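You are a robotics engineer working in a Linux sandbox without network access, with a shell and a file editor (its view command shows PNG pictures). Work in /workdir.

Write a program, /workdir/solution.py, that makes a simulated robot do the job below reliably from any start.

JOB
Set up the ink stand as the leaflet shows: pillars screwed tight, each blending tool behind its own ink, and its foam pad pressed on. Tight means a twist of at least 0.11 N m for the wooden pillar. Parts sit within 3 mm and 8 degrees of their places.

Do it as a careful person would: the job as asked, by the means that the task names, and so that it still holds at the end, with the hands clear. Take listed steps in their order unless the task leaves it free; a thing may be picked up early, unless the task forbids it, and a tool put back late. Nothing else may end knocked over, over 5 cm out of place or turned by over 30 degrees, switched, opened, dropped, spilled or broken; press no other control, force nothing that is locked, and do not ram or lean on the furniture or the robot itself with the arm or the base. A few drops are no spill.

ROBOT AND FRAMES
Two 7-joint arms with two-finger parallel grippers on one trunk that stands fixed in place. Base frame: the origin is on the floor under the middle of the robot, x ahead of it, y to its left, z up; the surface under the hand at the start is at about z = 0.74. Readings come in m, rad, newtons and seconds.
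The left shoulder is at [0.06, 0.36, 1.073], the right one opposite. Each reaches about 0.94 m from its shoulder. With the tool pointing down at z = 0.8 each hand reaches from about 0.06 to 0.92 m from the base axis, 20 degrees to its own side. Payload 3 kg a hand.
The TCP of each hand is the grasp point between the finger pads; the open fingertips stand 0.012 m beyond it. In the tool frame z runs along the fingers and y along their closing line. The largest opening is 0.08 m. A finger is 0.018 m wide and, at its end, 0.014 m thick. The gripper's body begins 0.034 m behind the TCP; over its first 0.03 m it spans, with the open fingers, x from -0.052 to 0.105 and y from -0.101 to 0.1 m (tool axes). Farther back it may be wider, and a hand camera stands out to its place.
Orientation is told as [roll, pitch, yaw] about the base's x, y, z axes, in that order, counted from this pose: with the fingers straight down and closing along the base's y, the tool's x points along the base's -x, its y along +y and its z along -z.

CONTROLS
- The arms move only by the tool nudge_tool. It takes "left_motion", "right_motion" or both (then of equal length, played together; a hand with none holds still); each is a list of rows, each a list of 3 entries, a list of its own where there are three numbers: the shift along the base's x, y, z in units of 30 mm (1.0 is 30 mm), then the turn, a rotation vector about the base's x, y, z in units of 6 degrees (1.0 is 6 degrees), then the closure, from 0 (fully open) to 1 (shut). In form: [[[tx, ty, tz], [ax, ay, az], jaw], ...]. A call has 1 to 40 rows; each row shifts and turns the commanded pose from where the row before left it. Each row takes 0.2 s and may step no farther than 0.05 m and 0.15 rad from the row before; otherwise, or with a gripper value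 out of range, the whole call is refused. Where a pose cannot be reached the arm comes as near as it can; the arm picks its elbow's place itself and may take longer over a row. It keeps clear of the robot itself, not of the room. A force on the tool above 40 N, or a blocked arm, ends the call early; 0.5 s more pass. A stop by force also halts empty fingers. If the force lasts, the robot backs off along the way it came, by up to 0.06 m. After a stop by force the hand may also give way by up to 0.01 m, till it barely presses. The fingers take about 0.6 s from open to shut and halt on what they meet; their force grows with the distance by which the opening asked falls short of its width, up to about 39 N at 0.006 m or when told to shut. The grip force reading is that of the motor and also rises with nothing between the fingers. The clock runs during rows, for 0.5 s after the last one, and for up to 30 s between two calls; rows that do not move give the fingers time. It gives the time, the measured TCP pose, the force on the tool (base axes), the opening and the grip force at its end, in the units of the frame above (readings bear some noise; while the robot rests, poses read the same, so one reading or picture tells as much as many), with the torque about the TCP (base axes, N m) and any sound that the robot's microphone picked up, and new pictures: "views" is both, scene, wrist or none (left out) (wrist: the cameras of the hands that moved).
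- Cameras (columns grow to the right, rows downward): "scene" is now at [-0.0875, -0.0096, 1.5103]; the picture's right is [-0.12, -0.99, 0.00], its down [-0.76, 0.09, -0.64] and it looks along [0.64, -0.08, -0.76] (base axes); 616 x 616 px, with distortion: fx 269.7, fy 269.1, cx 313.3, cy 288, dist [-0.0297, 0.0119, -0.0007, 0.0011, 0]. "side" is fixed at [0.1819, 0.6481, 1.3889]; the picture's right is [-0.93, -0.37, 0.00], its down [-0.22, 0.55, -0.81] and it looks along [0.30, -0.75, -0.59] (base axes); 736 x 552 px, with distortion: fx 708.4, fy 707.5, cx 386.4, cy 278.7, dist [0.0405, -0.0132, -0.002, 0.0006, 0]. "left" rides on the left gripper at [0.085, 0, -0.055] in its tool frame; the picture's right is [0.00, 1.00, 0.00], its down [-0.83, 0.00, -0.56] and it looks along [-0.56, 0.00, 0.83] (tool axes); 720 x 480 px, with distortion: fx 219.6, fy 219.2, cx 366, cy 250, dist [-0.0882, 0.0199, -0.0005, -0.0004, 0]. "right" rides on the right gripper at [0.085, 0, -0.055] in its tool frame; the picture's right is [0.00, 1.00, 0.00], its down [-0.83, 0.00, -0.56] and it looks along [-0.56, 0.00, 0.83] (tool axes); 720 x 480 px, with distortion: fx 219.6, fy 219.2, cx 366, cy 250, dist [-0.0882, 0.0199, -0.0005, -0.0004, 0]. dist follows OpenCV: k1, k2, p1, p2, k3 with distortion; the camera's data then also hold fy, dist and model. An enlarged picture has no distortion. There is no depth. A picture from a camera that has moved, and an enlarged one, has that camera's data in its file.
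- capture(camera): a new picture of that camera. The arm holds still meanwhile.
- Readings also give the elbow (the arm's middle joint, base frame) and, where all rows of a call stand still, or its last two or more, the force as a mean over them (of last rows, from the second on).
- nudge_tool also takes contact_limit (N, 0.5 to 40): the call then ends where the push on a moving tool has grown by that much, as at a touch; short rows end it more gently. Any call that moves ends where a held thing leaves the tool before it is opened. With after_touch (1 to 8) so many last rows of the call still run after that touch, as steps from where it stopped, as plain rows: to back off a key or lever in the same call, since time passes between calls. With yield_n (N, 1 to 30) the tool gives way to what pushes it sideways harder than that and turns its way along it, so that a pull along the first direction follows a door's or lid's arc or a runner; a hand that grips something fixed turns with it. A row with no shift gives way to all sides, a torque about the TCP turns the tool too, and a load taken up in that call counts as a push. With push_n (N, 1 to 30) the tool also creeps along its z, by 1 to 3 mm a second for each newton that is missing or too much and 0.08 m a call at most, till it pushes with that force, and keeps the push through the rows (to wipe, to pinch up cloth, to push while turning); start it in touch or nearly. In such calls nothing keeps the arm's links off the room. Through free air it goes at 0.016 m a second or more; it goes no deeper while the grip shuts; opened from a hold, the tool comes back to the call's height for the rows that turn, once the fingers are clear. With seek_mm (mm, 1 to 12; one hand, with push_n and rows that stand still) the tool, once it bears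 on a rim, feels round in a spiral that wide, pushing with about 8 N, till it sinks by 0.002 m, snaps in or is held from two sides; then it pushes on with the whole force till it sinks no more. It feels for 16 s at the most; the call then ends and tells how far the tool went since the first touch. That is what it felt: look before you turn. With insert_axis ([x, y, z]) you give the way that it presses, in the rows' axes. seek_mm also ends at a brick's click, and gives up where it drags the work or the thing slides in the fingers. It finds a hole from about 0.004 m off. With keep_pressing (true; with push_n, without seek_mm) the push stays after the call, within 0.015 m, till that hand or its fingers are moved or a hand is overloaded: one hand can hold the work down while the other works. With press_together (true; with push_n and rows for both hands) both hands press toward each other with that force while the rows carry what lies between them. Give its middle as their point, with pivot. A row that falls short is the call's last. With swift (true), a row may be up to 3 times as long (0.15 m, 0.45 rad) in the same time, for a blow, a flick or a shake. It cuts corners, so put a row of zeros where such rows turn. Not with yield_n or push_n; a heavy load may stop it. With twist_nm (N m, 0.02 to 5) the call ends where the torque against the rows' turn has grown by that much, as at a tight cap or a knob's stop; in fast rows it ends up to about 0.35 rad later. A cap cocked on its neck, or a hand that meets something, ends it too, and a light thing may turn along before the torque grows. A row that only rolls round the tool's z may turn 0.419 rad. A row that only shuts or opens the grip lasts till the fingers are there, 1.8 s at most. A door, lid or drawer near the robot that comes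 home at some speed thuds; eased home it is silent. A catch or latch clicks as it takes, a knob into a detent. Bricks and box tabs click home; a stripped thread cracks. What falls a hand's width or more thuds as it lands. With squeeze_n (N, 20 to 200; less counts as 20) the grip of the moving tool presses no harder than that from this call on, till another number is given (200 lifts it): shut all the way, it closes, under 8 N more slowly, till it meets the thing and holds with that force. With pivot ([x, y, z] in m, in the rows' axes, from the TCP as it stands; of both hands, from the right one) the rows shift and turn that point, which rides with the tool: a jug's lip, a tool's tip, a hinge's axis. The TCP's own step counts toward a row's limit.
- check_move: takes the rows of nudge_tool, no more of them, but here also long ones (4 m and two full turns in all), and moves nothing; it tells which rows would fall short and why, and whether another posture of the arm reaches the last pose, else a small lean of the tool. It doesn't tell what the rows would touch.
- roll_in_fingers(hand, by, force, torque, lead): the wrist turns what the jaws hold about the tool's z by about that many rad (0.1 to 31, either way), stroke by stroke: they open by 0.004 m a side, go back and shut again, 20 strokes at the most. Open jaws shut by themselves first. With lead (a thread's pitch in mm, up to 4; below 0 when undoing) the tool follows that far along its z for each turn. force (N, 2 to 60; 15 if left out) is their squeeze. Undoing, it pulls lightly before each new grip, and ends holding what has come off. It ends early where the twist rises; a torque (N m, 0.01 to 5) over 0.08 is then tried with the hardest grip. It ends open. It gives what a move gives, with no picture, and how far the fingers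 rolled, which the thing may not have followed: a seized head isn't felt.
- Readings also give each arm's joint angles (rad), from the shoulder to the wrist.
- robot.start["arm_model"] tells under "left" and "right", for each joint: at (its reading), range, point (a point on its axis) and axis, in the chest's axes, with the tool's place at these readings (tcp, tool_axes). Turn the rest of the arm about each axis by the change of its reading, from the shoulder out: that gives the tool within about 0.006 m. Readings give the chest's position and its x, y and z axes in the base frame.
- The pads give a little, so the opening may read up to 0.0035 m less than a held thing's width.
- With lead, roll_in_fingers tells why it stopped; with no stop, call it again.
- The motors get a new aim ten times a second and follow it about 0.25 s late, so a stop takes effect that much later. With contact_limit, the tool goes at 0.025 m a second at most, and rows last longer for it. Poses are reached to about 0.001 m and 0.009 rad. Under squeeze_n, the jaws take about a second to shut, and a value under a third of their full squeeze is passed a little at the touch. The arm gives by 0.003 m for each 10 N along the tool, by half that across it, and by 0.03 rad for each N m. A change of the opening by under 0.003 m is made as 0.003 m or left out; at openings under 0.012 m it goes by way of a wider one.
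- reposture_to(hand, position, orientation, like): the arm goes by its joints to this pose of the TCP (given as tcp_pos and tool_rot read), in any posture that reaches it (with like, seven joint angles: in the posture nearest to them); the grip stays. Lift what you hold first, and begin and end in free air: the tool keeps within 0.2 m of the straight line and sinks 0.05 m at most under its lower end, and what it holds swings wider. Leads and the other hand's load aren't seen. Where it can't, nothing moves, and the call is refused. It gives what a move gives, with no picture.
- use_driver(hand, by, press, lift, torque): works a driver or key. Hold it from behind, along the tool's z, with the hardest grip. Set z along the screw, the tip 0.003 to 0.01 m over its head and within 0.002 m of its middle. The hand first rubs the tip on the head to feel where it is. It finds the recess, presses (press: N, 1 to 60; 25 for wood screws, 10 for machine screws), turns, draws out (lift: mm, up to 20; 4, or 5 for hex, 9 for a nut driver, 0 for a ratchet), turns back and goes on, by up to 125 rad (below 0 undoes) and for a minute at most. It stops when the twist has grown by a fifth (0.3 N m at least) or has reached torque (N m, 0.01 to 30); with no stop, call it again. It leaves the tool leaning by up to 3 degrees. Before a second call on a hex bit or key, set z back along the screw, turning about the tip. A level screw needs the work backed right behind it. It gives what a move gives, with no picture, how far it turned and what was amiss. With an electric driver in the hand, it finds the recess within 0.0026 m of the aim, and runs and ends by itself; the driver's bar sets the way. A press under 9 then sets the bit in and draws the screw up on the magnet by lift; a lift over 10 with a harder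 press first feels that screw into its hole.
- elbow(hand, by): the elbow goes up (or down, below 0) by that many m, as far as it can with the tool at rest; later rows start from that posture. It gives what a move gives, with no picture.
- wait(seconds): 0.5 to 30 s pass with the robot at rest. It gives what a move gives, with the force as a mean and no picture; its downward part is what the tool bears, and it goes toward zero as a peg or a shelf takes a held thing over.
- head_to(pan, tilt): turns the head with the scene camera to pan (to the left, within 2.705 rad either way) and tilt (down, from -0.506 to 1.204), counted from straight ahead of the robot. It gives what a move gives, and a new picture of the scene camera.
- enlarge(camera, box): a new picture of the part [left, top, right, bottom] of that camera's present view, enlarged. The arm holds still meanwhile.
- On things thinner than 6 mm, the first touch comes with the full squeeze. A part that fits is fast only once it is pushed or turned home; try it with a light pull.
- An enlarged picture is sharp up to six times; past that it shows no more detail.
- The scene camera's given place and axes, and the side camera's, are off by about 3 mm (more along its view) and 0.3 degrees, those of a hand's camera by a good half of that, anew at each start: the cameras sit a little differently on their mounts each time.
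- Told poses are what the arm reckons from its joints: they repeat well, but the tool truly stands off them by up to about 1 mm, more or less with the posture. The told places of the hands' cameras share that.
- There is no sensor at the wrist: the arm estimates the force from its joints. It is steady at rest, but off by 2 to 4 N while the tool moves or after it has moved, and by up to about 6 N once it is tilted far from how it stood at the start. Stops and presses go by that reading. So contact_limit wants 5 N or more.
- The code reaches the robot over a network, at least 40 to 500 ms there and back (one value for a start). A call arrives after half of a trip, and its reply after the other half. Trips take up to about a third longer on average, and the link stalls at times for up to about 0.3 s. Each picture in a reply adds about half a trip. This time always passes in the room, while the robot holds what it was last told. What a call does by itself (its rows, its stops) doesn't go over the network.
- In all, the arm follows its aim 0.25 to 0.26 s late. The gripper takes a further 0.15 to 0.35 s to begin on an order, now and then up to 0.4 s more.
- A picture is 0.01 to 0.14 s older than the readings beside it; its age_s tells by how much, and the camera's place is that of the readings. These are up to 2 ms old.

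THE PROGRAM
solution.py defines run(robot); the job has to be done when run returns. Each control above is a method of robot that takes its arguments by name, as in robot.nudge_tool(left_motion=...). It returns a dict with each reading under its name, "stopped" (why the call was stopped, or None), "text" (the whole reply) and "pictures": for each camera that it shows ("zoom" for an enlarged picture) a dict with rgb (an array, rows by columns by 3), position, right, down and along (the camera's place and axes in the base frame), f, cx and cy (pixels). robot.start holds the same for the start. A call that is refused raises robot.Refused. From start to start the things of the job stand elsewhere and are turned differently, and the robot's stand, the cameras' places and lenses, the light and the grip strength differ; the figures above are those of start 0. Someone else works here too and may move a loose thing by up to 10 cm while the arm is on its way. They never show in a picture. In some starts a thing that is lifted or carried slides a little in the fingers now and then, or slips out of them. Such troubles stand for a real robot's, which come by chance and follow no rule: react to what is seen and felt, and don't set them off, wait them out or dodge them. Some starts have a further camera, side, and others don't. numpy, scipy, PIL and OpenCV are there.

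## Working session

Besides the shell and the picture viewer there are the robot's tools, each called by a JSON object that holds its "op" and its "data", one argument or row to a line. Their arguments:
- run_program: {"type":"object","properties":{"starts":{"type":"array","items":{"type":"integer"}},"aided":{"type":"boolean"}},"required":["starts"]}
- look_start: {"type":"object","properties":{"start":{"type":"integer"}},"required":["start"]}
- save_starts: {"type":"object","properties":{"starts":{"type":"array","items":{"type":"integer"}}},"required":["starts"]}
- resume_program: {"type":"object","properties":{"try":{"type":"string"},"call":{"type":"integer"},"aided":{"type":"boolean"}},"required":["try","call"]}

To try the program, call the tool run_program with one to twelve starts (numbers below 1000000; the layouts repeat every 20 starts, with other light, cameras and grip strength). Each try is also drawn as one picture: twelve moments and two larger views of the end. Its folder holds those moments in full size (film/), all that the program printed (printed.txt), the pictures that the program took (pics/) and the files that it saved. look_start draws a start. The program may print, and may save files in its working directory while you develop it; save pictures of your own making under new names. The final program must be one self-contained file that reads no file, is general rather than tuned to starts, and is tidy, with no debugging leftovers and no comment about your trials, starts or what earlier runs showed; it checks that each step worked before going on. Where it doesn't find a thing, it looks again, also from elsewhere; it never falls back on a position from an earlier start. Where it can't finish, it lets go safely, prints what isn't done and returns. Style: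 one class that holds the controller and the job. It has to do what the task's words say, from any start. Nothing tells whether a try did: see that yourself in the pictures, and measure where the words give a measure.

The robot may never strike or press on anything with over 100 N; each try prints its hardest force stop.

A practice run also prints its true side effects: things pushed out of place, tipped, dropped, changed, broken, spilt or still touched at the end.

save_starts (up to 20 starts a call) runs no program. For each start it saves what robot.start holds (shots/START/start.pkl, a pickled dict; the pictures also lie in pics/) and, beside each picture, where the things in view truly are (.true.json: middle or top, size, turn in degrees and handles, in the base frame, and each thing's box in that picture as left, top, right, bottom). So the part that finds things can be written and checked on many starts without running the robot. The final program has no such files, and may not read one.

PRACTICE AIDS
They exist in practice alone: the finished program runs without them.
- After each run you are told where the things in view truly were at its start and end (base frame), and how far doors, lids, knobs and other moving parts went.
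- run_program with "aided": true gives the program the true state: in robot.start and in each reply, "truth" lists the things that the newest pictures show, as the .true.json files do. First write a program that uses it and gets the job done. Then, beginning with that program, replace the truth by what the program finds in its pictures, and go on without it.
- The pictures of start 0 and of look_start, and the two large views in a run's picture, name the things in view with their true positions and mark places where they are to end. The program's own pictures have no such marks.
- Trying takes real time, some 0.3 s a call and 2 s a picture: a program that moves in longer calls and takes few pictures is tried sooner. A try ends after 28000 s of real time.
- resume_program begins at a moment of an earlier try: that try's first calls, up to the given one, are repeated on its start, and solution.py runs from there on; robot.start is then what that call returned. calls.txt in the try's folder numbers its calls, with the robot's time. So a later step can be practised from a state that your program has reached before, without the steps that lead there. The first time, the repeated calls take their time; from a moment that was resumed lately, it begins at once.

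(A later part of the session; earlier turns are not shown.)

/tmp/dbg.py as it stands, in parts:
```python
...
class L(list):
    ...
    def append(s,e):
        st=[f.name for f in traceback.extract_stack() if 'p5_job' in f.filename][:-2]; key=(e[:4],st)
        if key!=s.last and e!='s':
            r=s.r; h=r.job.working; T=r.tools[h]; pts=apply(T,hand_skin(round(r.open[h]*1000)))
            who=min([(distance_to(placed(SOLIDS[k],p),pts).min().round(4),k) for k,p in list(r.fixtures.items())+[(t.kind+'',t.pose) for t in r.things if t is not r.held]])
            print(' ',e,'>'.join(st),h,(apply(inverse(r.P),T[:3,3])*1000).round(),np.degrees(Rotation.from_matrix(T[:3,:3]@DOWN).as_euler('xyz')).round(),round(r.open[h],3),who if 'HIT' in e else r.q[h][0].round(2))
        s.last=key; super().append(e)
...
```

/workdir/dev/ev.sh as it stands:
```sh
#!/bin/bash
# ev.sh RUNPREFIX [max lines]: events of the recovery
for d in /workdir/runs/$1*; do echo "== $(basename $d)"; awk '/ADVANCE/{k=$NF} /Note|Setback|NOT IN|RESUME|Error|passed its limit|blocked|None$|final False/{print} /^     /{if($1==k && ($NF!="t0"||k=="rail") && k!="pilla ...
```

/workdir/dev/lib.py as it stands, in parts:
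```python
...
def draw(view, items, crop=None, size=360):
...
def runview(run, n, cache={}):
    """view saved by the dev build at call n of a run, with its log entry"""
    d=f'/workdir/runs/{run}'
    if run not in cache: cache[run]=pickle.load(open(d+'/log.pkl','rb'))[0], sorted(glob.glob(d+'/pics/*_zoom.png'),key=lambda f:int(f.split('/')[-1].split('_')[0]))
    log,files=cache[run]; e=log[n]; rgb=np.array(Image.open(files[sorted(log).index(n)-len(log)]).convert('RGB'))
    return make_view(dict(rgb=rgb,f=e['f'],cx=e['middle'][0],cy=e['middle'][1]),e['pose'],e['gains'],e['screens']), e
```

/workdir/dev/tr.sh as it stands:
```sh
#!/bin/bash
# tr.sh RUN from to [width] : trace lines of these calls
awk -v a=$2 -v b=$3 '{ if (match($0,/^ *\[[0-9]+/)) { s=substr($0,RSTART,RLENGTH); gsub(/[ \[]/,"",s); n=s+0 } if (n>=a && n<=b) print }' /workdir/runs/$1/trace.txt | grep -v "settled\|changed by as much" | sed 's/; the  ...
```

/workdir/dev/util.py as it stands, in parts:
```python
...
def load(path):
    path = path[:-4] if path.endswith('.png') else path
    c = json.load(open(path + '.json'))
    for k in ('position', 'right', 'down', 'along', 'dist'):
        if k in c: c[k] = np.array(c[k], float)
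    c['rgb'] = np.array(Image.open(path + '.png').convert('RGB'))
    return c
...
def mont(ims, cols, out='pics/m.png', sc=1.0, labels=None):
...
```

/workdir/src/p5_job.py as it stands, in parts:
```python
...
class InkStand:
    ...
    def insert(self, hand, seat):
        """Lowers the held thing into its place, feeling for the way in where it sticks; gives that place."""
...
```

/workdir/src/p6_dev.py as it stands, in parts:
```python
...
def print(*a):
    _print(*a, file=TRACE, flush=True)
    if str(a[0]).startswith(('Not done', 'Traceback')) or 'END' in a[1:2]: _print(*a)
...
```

{"op": "resume_program", "data": {
  "try": "023_start29",
  "call": 280,
  "aided": true
}}

```text
start 29: the program ran to its end; ended at 3024 s after 1205 calls; force stops 11, the hardest at 87 N; side effects: none; picture: runs/026_start29/film.png
truly, at the start (base frame, m): five hole rail middle [0.655, 0.02, 0.764], turned -90.0 degrees; brown ink cube middle [0.382, -0.106, 0.755], turned 176.0 degrees; brown blending tool middle [0.59, 0.275, 0.793], turned -90.0 degrees; brown foam pad middle [0.488, 0.292, 0.755], turned -171.0 degrees; blue ink cube middle [0.43, 0.073, 0.76], turned -84.0 degrees; blue blending tool middle [0.65, 0.25, 0.793], turned -90.0 degrees; blue foam pad middle [0.435, 0.32, 0.755], turned -90.0 degrees; green ink cube middle [0.639, -0.336, 0.76], turned 19.0 degrees; green blending tool middle [0.65, 0.3, 0.793], turned -90.0 degrees; green foam pad middle [0.505, 0.35, 0.755], turned -90.0 degrees; red ink cube middle [0.536, -0.242, 0.76], turned -134.0 degrees; red blending tool middle [0.59, 0.325, 0.793], turned -90.0 degrees; red foam pad middle [0.435, 0.26, 0.755], turned -90.0 degrees; yellow ink cube middle [0.439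, -0.309, 0.76], turned -10.0 degrees; yellow blending tool middle [0.65, 0.35, 0.793], turned -90.0 degrees; yellow foam pad middle [0.487, 0.242, 0.755], turned 102.0 degrees
truly, at the end (base frame, m): five hole rail middle [0.554, 0.02, 0.838], turned -90.0 degrees; brown ink cube middle [0.492, -0.025, 0.771], turned 90.0 degrees; brown blending tool middle [0.589, 0.275, 0.793], turned -90.0 degrees; brown foam pad middle [0.488, 0.292, 0.755], turned -171.0 degrees; blue ink cube middle [0.498, 0.074, 0.778], turned -57.0 degrees; blue blending tool middle [0.649, 0.25, 0.793], turned -90.0 degrees; blue foam pad middle [0.435, 0.32, 0.755], turned -90.0 degrees; green ink cube middle [0.492, 0.019, 0.771], turned 0.0 degrees; green blending tool middle [0.649, 0.3, 0.793], turned -90.0 degrees; green foam pad middle [0.505, 0.35, 0.755], turned -90.0 degrees; red ink cube middle [0.567, -0.072, 0.778], turned 158.0 degrees; red blending tool middle [0.59, 0.325, 0.793], turned -90.0 degrees; red foam pad middle [0.435, 0.26, 0.755], turned -90.0 degrees; yellow ink cube middle [0.492, -0.068, 0.771], turned -90.0 degrees; yellow blending tool middle [0.649, 0.35, 0.793], turned -90.0 degrees; yellow foam pad middle [0.487, 0.242, 0.755], turned 102.0 degrees
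Not done: 1 of 5 cubes are not in place.
Not done: 5 of 5 tools are not in place.
Not done: 5 of 5 pads are not in place.
[1484 3024s cpu1209] END ['cube', 'tool', 'pad']
[1485 3024s cpu1209] END true errors {'rail': [1.1], 'cube': [132.8, 13.4, 1.4, 88.3, 1.1], 'tool': [173.3, 210.7, 297.1, 352.2, 429.7], 'pad': [223.5, 302.6, 350.8, 326.7, 335.2]}
```

```bash
cd /workdir && dev/ev.sh 026 40
```

```text
== 026_start29
[309] plan rail 0 right  pick [609 23 777] [11 0 89] place [509 20 784] [-0 0 90]
Setback: the rail is not in the fingers
     rail 0.94 None [607 24 759] tilt 11 yaw -0 | five err [0 0 0] t13
[347] plan rail 0 left  pick [610 24 777] [-11 -0 -90] place [509 20 784] [0 -0 -90]
Setback: the rail is not in the fingers
     rail 0 None [607 23 758] tilt 7 yaw -0 | five err [0 -0 -0] t13
[386] plan rail 0 right  pick [608 23 778] [7 0 89] place [509 20 784] [-0 0 90]
Setback: the rail is not in the fingers
     rail 0.95 None [607 23 759] tilt 11 yaw -0 | five err [0 -0 0] t13
[424] plan rail 0 left  pick [609 23 776] [-11 -0 -90] place [509 20 784] [0 -0 -90]
Setback: the rail is not in the fingers
     rail 0.95 None [607 24 759] tilt 12 yaw -0 | five err [0 0 0] t13
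[463] plan rail 0 right  pick [609 24 777] [12 0 89] place [509 20 784] [-0 0 90]
Setback: the rail is not in the fingers
     rail 0.88 None [607 23 758] tilt 6 yaw -0 | five err [0 -0 -1] t13
[499] plan rail 0 left  pick [608 23 778] [-6 -0 -90] place [509 20 784] [0 -0 -90]
Setback: the rail is not in the fingers
     rail 0.95 None [609 24 759] tilt 11 yaw -0 | five err [0 0 1] t13
[537] plan rail 0 None
[537] DRAG left rail [84 4 -9] 11 by [-0 -50 0]
     rail 0.85 None [608 2 758] tilt 3 yaw -0 | five err [-1 -0 0] t13
[580] plan rail 0 None
[580] DRAG left rail [83 -17 -9] 3 by [-0 -25 0]
     rail 0.94 None [609 -17 758] tilt 6 yaw -0 | five err [-0 -0 -0] t8
[623] plan rail 0 right  pick [610 -147 770] [6 0 90] place [509 -50 782] [-0 0 90]
[672] INJECT cube 0.13 [-86 51 42]
     cube 0.89 27 [381 -105 755] tilt 23 yaw -3 | brown err [0 0 0] t24
[743] INJECT cube 0.99 [-32 84 62]
     cube 0.86 18 [495 129 784] tilt 89 yaw 36 | brown err [-0 -1 0] t90
[776] plan cube 0 None
[827] INJECT cube 0.75 [-13 -97 115]
     cube 0.86 19 [495 129 784] tilt 90 yaw -134 | brown err [-0 -1 0] t90
     cube 0.64 32 [577 166 770] tilt 176 yaw -178 | brown err [81 35 -13] t90
[858] plan cube 3 None
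[858] PUSH left cube [-29 109 16] 90 by [-36 45 0]
     cube 0.81 21 [495 130 784] tilt 89 yaw 157 | brown err [0 -1 0] t90
     cube 0.71 None [494 106 769] tilt 177 yaw 179 | brown err [-0 -25 -14] t90
[899] plan cube 3 None
[899] DRAG left cube [-30 86 1] 177 by [-46 -18 0]
     cube 0.86 18 [494 132 785] tilt 90 yaw -49 | brown err [0 -0 1] t90
```

```bash
cd /workdir; dev/ev.sh 026 400 | awk '/\[899\] DRAG/{f=1} f' | sed 's/stopped: stopped in//; s/the force on the tool passed its limit//; s/(the readings.*//' | cut -c1-100 | head -64
```

```text
[899] DRAG left cube [-30 86 1] 177 by [-46 -18 0]
     cube 0.86 18 [494 132 785] tilt 90 yaw -49 | brown err [0 -0 1] t90
[942] plan cube 0 None
[942] PUSH left cube [-30 112 16] 90 by [-35 46 0]
     cube 0.83 21 [493 134 784] tilt 89 yaw 147 | brown err [0 -0 0] t90
[984] plan cube 3 None
[984] PUSH left cube [-31 114 16] 89 by [-36 45 0]
     cube 0.81 22 [493 136 784] tilt 90 yaw -70 | brown err [0 -1 0] t90
[1028] plan cube 3 left  pick [492 141 790] [-0 40 106] place [444 -197 774] [0 -21 -90]
[1050] plan cube 0 None
[1075] NOT IN PLACE cube [0 -0 1] 6.3
[1075] DRAG left cube [-31 -45 4] 6 by [-2 0 0]
[1084] plan cube 0 None
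[1084] DRAG right cube [58 -124 2] 86 by [50 1 0]
  [1095] nudge_tool  row 3 (right hand):  at 62 N (the rea
[1095] DRAG left cube [58 -125 1] 86 by [50 1 0]
  [1106] nudge_tool  row 3 (left hand):  at 52 N (the read
[1106] DRAG right cube [58 -124 2] 86 by [46 -17 0]
  [1117] nudge_tool  row 3 (right hand):  at 59 N (the rea
[1117] DRAG right cube [58 -124 2] 86 by [36 -34 0]
  [1121] nudge_tool  row 3 (right hand):  at 64 N (the rea
[1121] DRAG left cube [58 -125 1] 86 by [36 -34 0]
  [1132] nudge_tool  row 3 (left hand):  at 87 N (the read
[1132] DRAG right cube [58 -124 2] 86 by [20 -45 0]
  [1143] nudge_tool  row 3 (right hand):  at 59 N (the rea
[1143] DRAG right cube [58 -124 2] 86 by [23 -8 0]
  [1147] nudge_tool  row 3 (right hand):  at 72 N (the rea
[1147] DRAG right cube [58 -124 2] 86 by [25 0 0]
  [1151] nudge_tool  row 4 (right hand):  at 62 N (the rea
[1151] DRAG left cube [58 -125 1] 86 by [25 0 0]
  [1162] nudge_tool  row 3 (left hand):  at 56 N (the read
[1162] DRAG right cube [58 -124 2] 86 by [18 -17 0]
  [1173] nudge_tool  row 3 (right hand):  at 69 N (the rea
[1173] DRAG left cube [58 -125 1] 86 by [18 -17 0]
  [1184] nudge_tool  row 3 (left hand):  at 64 N (the read
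[1184] DRAG right cube [58 -124 2] 86 by [50 1 0]
Setback: no cube can be found and gripped
[1259] plan cube 0 left  pick [410 -7 774] [0 -2 -179] place [437 -200 770] [0 61 180]
Setback: the cube is not where it was
Setback: no cube can be found and gripped
Setback: no cube can be found and gripped
[1358] plan cube 0 None
Setback: no cube can be found and gripped
Setback: no cube can be found and gripped
Setback: no cube can be found and gripped
[1446] plan cube 0 left  pick [410 24 774] [0 -2 -179] place [437 -200 770] [0 61 180]
Setback: the cube is not where it was
[1480] plan cube 0 None
Setback: no cube can be found and gripped
```

```bash
cd /workdir && python - <<'E'
import sys; sys.path.insert(0,'/workdir/dev')
from lib import *
import re
log=pickle.load(open('runs/026_start29/log.pkl','rb'))[0]; ks=sorted(log)
ns=[int(m) for m in re.findall(r'\[(\d+)\] \w+ stopped.*passed its limit',open('runs/026_start29/trace.txt').read())]; print(ns)
ims=[];lab=[]
for n in [max(k for k in ks if k<=n) for n in ns[:3]+ns[-3:]]:
    v,e=runview('026_start29',n); ims.append(cv2.resize(draw(v,[]),(300,200))); lab.append(str(n))
for n in (858,1484):
    k=[k for k in ks if k<=n and log[k]['pose'][2,3]>1.05 and abs(log[k]['pose'][1,3]-.02)<.08][-1]; v,e=runview('026_start29',k); ims.append(draw(v,[],crop=(e['fixtures']['plate'][:3,3],.2),size=300)[50:250]); lab.append(str(k))
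mont(ims,4,sc=1,labels=lab)
E
```

```text
[1095, 1106, 1117, 1121, 1132, 1143, 1147, 1151, 1162, 1173, 1184]
```

View /workdir/pics/m.png

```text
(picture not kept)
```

```bash
cd /workdir && grep "passed its limit" runs/026_start29/trace.txt | sed 's/.*limit at//; s/(the readings are from after the stop)//; s/\] \[.*\] \[/] [/' | head -5; grep -h "plan rail" runs/021_start22/trace.txt runs/023_start31/trace.txt | cut -c1-150 | sed -n '2p;4p'; dev/tr.sh 026_start29 623 662 140 | grep -v "^     \|survey"; dev/tr.sh 026_start29 858 872 140 | grep -v "^     \|survey"; grep "^  \[86.\]\|^  \[95.\]" runs/026_start29/trace.txt | cut -c1-90
```

```text
 62 N  [0.5854, -0.1058, 0.8492] [1.7, -2.5, 1.5]
 52 N  [0.5859, -0.1049, 0.8486] [2.9, -3.3, 3.1]
 59 N  [0.5922, -0.108, 0.8444] [3.2, -2.1, 1.0]
 64 N  [0.5888, -0.1053, 0.8459] [-0.1, -1.6, 6.0]
 87 N  [0.5839, -0.1052, 0.8495] [4.0, 0.5, 3.2]
[125 402s cpu54] plan rail 0 right cost 3.4 final True open 0.052 pick [704.9, 19.7, 774.1] rpy [0.0, 0.0, 90.0] place [604.8, 19.9, 842.5] rpy [-0.0,
[288 774s cpu240] plan rail 0 right cost 3.1 final True open 0.052 pick [655.4, -30.3, 773.6] rpy [0.0, 0.0, 89.7] place [554.8, -30.3, 843.2] rpy [-0
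[623 1279s] ADVANCE rail
[623 1279s] plan rail 0 right cost 10.0 final False open 0.052 pick [610.7 -147.4 770.1] rpy [6.0 0.7 90.0] place [509.9 -50.0 782.4] rpy [-
[627 1299s] inspect rail 0.98 None [610.1 -17.7 759.1] tilt 8.4 yaw -0.2 | five err [0.1 -0.7 0.1] t8
[627 1299s] plan rail 0 right cost 9.7 final False open 0.052 pick [609.9 -147.7 768.9] rpy [0.0 0.0 89.9] place [509.9 -50.0 782.4] rpy [-0
[635 1313s] held rail [0.74 0.76] open 0.0397 change [-1.8 0.1 0.5] [-0.0 0.3 0.1] | five err [0.7 1.1 0.6] t8
[637 1316s] release at [510.1 79.4 774.5] tilt 0.5 yaw -0.2 [-0.5 -1.6 4.5] [0.553 0.511 0.04 2.22 -0.028 0.403 -0.955]
[639 1319s] ADVANCE rail
[639 1319s] plan rail 0 right cost 3.5 final True open 0.052 pick [510.1 79.4 784.3] rpy [0.0 0.0 89.8] place [555.0 19.7 847.7] rpy [-0.0 -
[643 1323s] inspect rail 0.97 None [509.9 79.0 771.8] tilt 1.2 yaw -0.2 | five err [0.9 -0.0 -0.2] t0
[643 1323s] plan rail 0 right cost 4.1 final True open 0.052 pick [509.9 79.0 781.9] rpy [0.0 0.0 89.8] place [555.0 19.7 847.7] rpy [-0.0 -
[651 1335s] held rail [0.89 0.89] open 0.0391 change [-0.1 -0.3 -0.3] [0.0 0.0 0.1] | five err [0.3 0.5 0.0] t0
[651 1335s] seat shift [0.1 -0.4 -0.0 -0.0 0.0 -0.7] q 0.97
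[659 1344s] release at [555.2 19.4 838.3] tilt 0.1 yaw -0.1 [0.1 -1.5 1.4] [0.621 0.531 0.031 1.936 -0.021 0.675 -0.902]
[662 1347s] inspect rail 0.94 None [555.3 18.4 838.2] tilt 0.1 yaw -0.1 | five err [0.3 -0.6 0.2] t0
[662 1347s] IN PLACE rail [0.1 -0.9 0.4] 0.1
[662 1347s] ADVANCE cube
[662 1347s] plan cube 1 right cost 3.1 final True open 0.044 pick [425.4 72.2 776.3] rpy [-0.0 -11.0 5.6] place [488.4 63.9 787.1] rpy [0.0 
[858 1672s] ADVANCE cube
[858 1672s] plan cube 3 None
[858 1672s] plan cube 3 None
[858 1672s] Note PUSH left cube [-29.5 109.8 16.6] 90.6 by [-36.6 45.0 0.0]
Setback: a part had to be shoved clear
  [865] nudge_tool stopped: stopped in row 3 (left hand): the force on the tool changed by
  [866] nudge_tool stopped: stopped in row 2 (left hand): the force on the tool changed by
  [952] nudge_tool stopped: stopped in row 3 (left hand): the force on the tool changed by
  [953] nudge_tool stopped: stopped in row 2 (left hand): the force on the tool changed by
```

```bash
cd /workdir && wc -l src/*.py && cat src/p1_head.py
```

```text
  122 src/p1_head.py
  120 src/p2_geom.py
  198 src/p3_vision.py
  276 src/p4_find.py
  192 src/p4b_hand.py
  744 src/p5_job.py
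  120 src/p6_dev.py
 1772 total
"""Sets up the ink stand as its leaflet shows, with two arms and their cameras.

Poses are 4 x 4 matrices in the base frame, lengths are metres and angles radians.
Things are found by fitting the edges of their known shapes to enlarged pictures.
"""
import collections
import contextlib
import functools
import itertools
from types import SimpleNamespace

import cv2
import numpy as np
from numpy.linalg import inv as inverse
from scipy.spatial.transform import Rotation

HANDS = ("left", "right")
SIDE = {"left": 1.0, "right": -1.0}
UP = np.array([0.0, 0.0, 1.0])
TABLE_Z = 0.74

# The parts in the leaflet's order, and what each is put on.
COUNT = {"pillar": 2, "rail": 1, "cube": 5, "tool": 5, "pad": 5}
HOST = {"pillar": "plate", "rail": "plate", "cube": "plate", "tool": "rail", "pad": "tool"}

# The kit, in the frame of the base plate: middle of its top, x from the pockets to the studs.
TABLE_LEVEL, BOARD_LEVEL, RACK_LEVEL, LEAFLET_LEVEL = -0.028, -0.018, 0.044, 0.109
STUD_X, STUD_Y, STUD_HEIGHT = 0.030, 0.128, 0.012
POCKET_X, POCKET_HALF, POCKET_DEPTH = -0.032, 0.01675, 0.007
PLACES_Y = (0.088, 0.044, 0.0, -0.044, -0.088)
PILLAR_LENGTH, PIN_LENGTH = 0.066, 0.015
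RAIL_THICKNESS = 0.008
HEAD_HEIGHT, PAD_HEIGHT = 0.015, 0.011
DRAWING_SCALE = 0.3135


def box(x0, x1, y0, y1, z0, z1):
    low, high = np.array([x0, y0, z0]), np.array([x1, y1, z1])
    return "box", (low + high) / 2, np.abs(high - low) / 2


def cylinder(radius, z0, z1, x=0.0, y=0.0):
    return "cylinder", np.array([x, y, (z0 + z1) / 2]), np.array([radius, radius, (z1 - z0) / 2])


SOLIDS = {
    "plate": [box(-0.06, 0.06, -0.146, 0.146, BOARD_LEVEL, 0)]
    + [cylinder(0.003, 0, STUD_HEIGHT, STUD_X, y) for y in (-STUD_Y, STUD_Y)],
    "leaflet": [box(-0.1485, 0.1485, -0.21, 0.21, -0.02, 0)],
    "drawing": [],
    "board": [box(-0.13, 0.17, -0.37, 0.37, TABLE_LEVEL, BOARD_LEVEL), box(-0.6, 0.8, -1, 1, -0.1, TABLE_LEVEL)]
    + [box(0.103, 0.157, y - 0.008, y + 0.008, BOARD_LEVEL, -0.003) for y in (-0.06, 0.06)]
    + [box(0.034 * i, 0.068 * i, 0.122 * j, 0.155 * j, BOARD_LEVEL, -0.004) for i in (-1, 1) for j in (-1, 1)],
    "rack": [box(-0.057, 0.057, -0.077, 0.077, BOARD_LEVEL - RACK_LEVEL, 0)],
    "pillar": [cylinder(0.012, -0.0325, 0.0325), cylinder(0.0028, 0.0325, 0.0325 + PIN_LENGTH)],
    "rail": [box(-0.02, 0.02, -0.142, 0.142, -0.004, 0.004)],
    "cube": [box(-0.0158, 0.0158, -0.0158, 0.0158, -0.0098, 0.0098)],
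    "tool": [cylinder(0.015, -0.0075, 0.0075), cylinder(0.0059, -0.034, -0.0075),
             cylinder(0.0075, -0.053, -0.034), cylinder(0.0045, -0.0595, -0.053)],
    "pad": [cylinder(0.0147, -0.0055, 0.0047)],
}

# Edges to look for. The last figure is 1 where the inside is the brighter side, -1 where it is
# the darker one and 0 where any change of colour will do.
#   rect: x, y, z, half x, half y     ring: x, y, z, radius
#   flanks: z0, z1, radius            corners: z0, z1, half side
EDGES = {
    "plate": [("rect", 0, 0, 0, 0.06, 0.146, 1)]
    + [("rect", POCKET_X, y, 0, POCKET_HALF, POCKET_HALF, -1) for y in PLACES_Y],
    "leaflet": [("rect", 0, 0, 0, 0.1485, 0.21, 1)]
    + [("rect", x, y, 0, 0.0645, 0.0492, 1) for x in (-0.074, 0.057) for y in 0.1005 * np.arange(-1.5, 2)],
    "drawing": [("rect", 0, 0, 0, 0.06 * DRAWING_SCALE, 0.146 * DRAWING_SCALE, -1)]
    + [("ring", x * DRAWING_SCALE, y * DRAWING_SCALE, 0, 0.016 * DRAWING_SCALE, 0)
       for x in (STUD_X, POCKET_X) for y in PLACES_Y],
    "rack": [("rect", 0, 0, 0, 0.057, 0.077, 1)],
    "pillar": [("flanks", -0.031, 0.031, 0.012, 0), ("ring", 0, 0, -0.0325, 0.012, 0),
               ("ring", 0, 0, 0.0332, 0.012, 0), ("flanks", 0.0335, 0.0435, 0.0028, 0)],
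    "rail": [("rect", 0, 0, 0.004, 0.02, 0.142, 0)]
    + [("ring", 0, y, 0.004, 0.008, -1) for y in PLACES_Y]
    + [("ring", 0, y, 0.004, 0.0033, -1) for y in (-STUD_Y, STUD_Y)],
    "cube": [("ring", 0, 0, 0.01, 0.0124, 1), ("ring", 0, 0, 0.01, 0.0113, -1),
             ("rect", 0, 0, 0.01, 0.0135, 0.0135, 0), ("rect", 0, 0, 0.0097, 0.0157, 0.0157, 0),
             ("rect", 0, 0, 0.001, 0.016, 0.016, -1), ("rect", 0, 0, -0.0097, 0.0158, 0.0158, 0),
             ("corners", -0.009, 0.009, 0.0157, 0)],
    "tool": [("ring", 0, 0, 0.0075, 0.0146, 0), ("ring", 0, 0, -0.0075, 0.015, 0),
             ("flanks", -0.007, 0.006, 0.015, 0), ("flanks", -0.029, -0.022, 0.0059, -1),
             ("flanks", -0.049, -0.042, 0.0076, -1), ("ring", 0, 0, -0.0595, 0.0045, -1)],
    "pad": [("ring", 0, 0, 0.0047, 0.0148, 0), ("ring", 0, 0, -0.0005, 0.015, 0),
            ("ring", 0, 0, -0.0055, 0.015, 0), ("flanks", -0.005, 0.004, 0.015, 0)],
}

# Lines on the surfaces along which a thing shows each of its colours.
PAINTS = {
    "plate": {"white": [("rect", 0.025, 0, 0, 0.025, 0.11, 0)]},
    "leaflet": {"white": [("rect", 0, 0, 0, 0.14, 0.2, 0)]},
    "drawing": {},
    "rack": {"wood": [("rect", 0, 0, 0, 0.05, 0.07, 0)]},
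    "pillar": {"wood": [("ring", 0, 0, z, 0.012, 0) for z in (-0.02, 0, 0.02)] + [("ring", 0, 0, 0.0325, 0.008, 0)],
               "brass": [("ring", 0, 0, z, 0.0028, 0) for z in (0.037, 0.04, 0.042, 0.044)]
               + [("ring", 0, 0, 0.0475, 0.001, 0)]},
    "rail": {"white": [("rect", 0, 0, 0.004, 0.014, 0.115, 0)]},
    "cube": {"ink": [("ring", 0, 0, 0.01, 0.007, 0), ("rect", 0, 0, 0.0055, 0.016, 0.016, 0)],
             "white": [("rect", 0, 0, -0.0055, 0.016, 0.016, 0), ("ring", 0, 0, -0.01, 0.01, 0)]},
    "tool": {"ink": [("ring", 0, 0, z, 0.015, 0) for z in (-0.003, 0.001)],
             "black": [("ring", 0, 0, 0.0075, 0.009, 0), ("ring", 0, 0, -0.045, 0.0075, 0)]},
    "pad": {"ink": [("ring", 0, 0, 0.0047, 0.011, 0), ("ring", 0, 0, 0.002, 0.015, 0)],
            "foam": [("ring", 0, 0, 0.0047, 0.012, 0)],
            "grey": [("ring", 0, 0, -0.0055, 0.009, 0)]},
}

# The ranges of hue, saturation and brightness that a colour keeps in any light.
INKS = {"red": (-10, 13), "brown": (17, 31), "yellow": (39, 56), "green": (66, 150), "blue": (205, 250)}
SHADES = {"white": [(-60, 300), (0, 0.22), (60, 300)], "black": [(-60, 300), (0, 0.25), (0, 90)],
          "grey": [(-60, 300), (0, 0.25), (60, 230)], "wood": [(28, 44), (0.25, 0.62), (80, 300)],
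          "brass": [(33, 52), (0.45, 1), (80, 300)], "ink": [(-60, 300), (0.22, 1), (15, 300)],
          "foam": [(-60, 300), (0.3, 1), (70, 300)]}

# How each kind of thing may lie: its tilt, and the turn after which it looks the same again.
USUAL_RESTS = {"rail": [(0, np.pi)], "cube": [(0, np.pi / 2)], "tool": [(0, 0)], "pad": [(0, 0)],
               "pillar": [(0, 0), (np.pi / 2, 2 * np.pi)]}
OTHER_RESTS = {"cube": [(np.pi / 2, 2 * np.pi), (np.pi, np.pi / 2)], "tool": [(1.42, 2 * np.pi), (np.pi, 0)],
               "pad": [(np.pi / 2, 2 * np.pi), (np.pi, 0)]}
```

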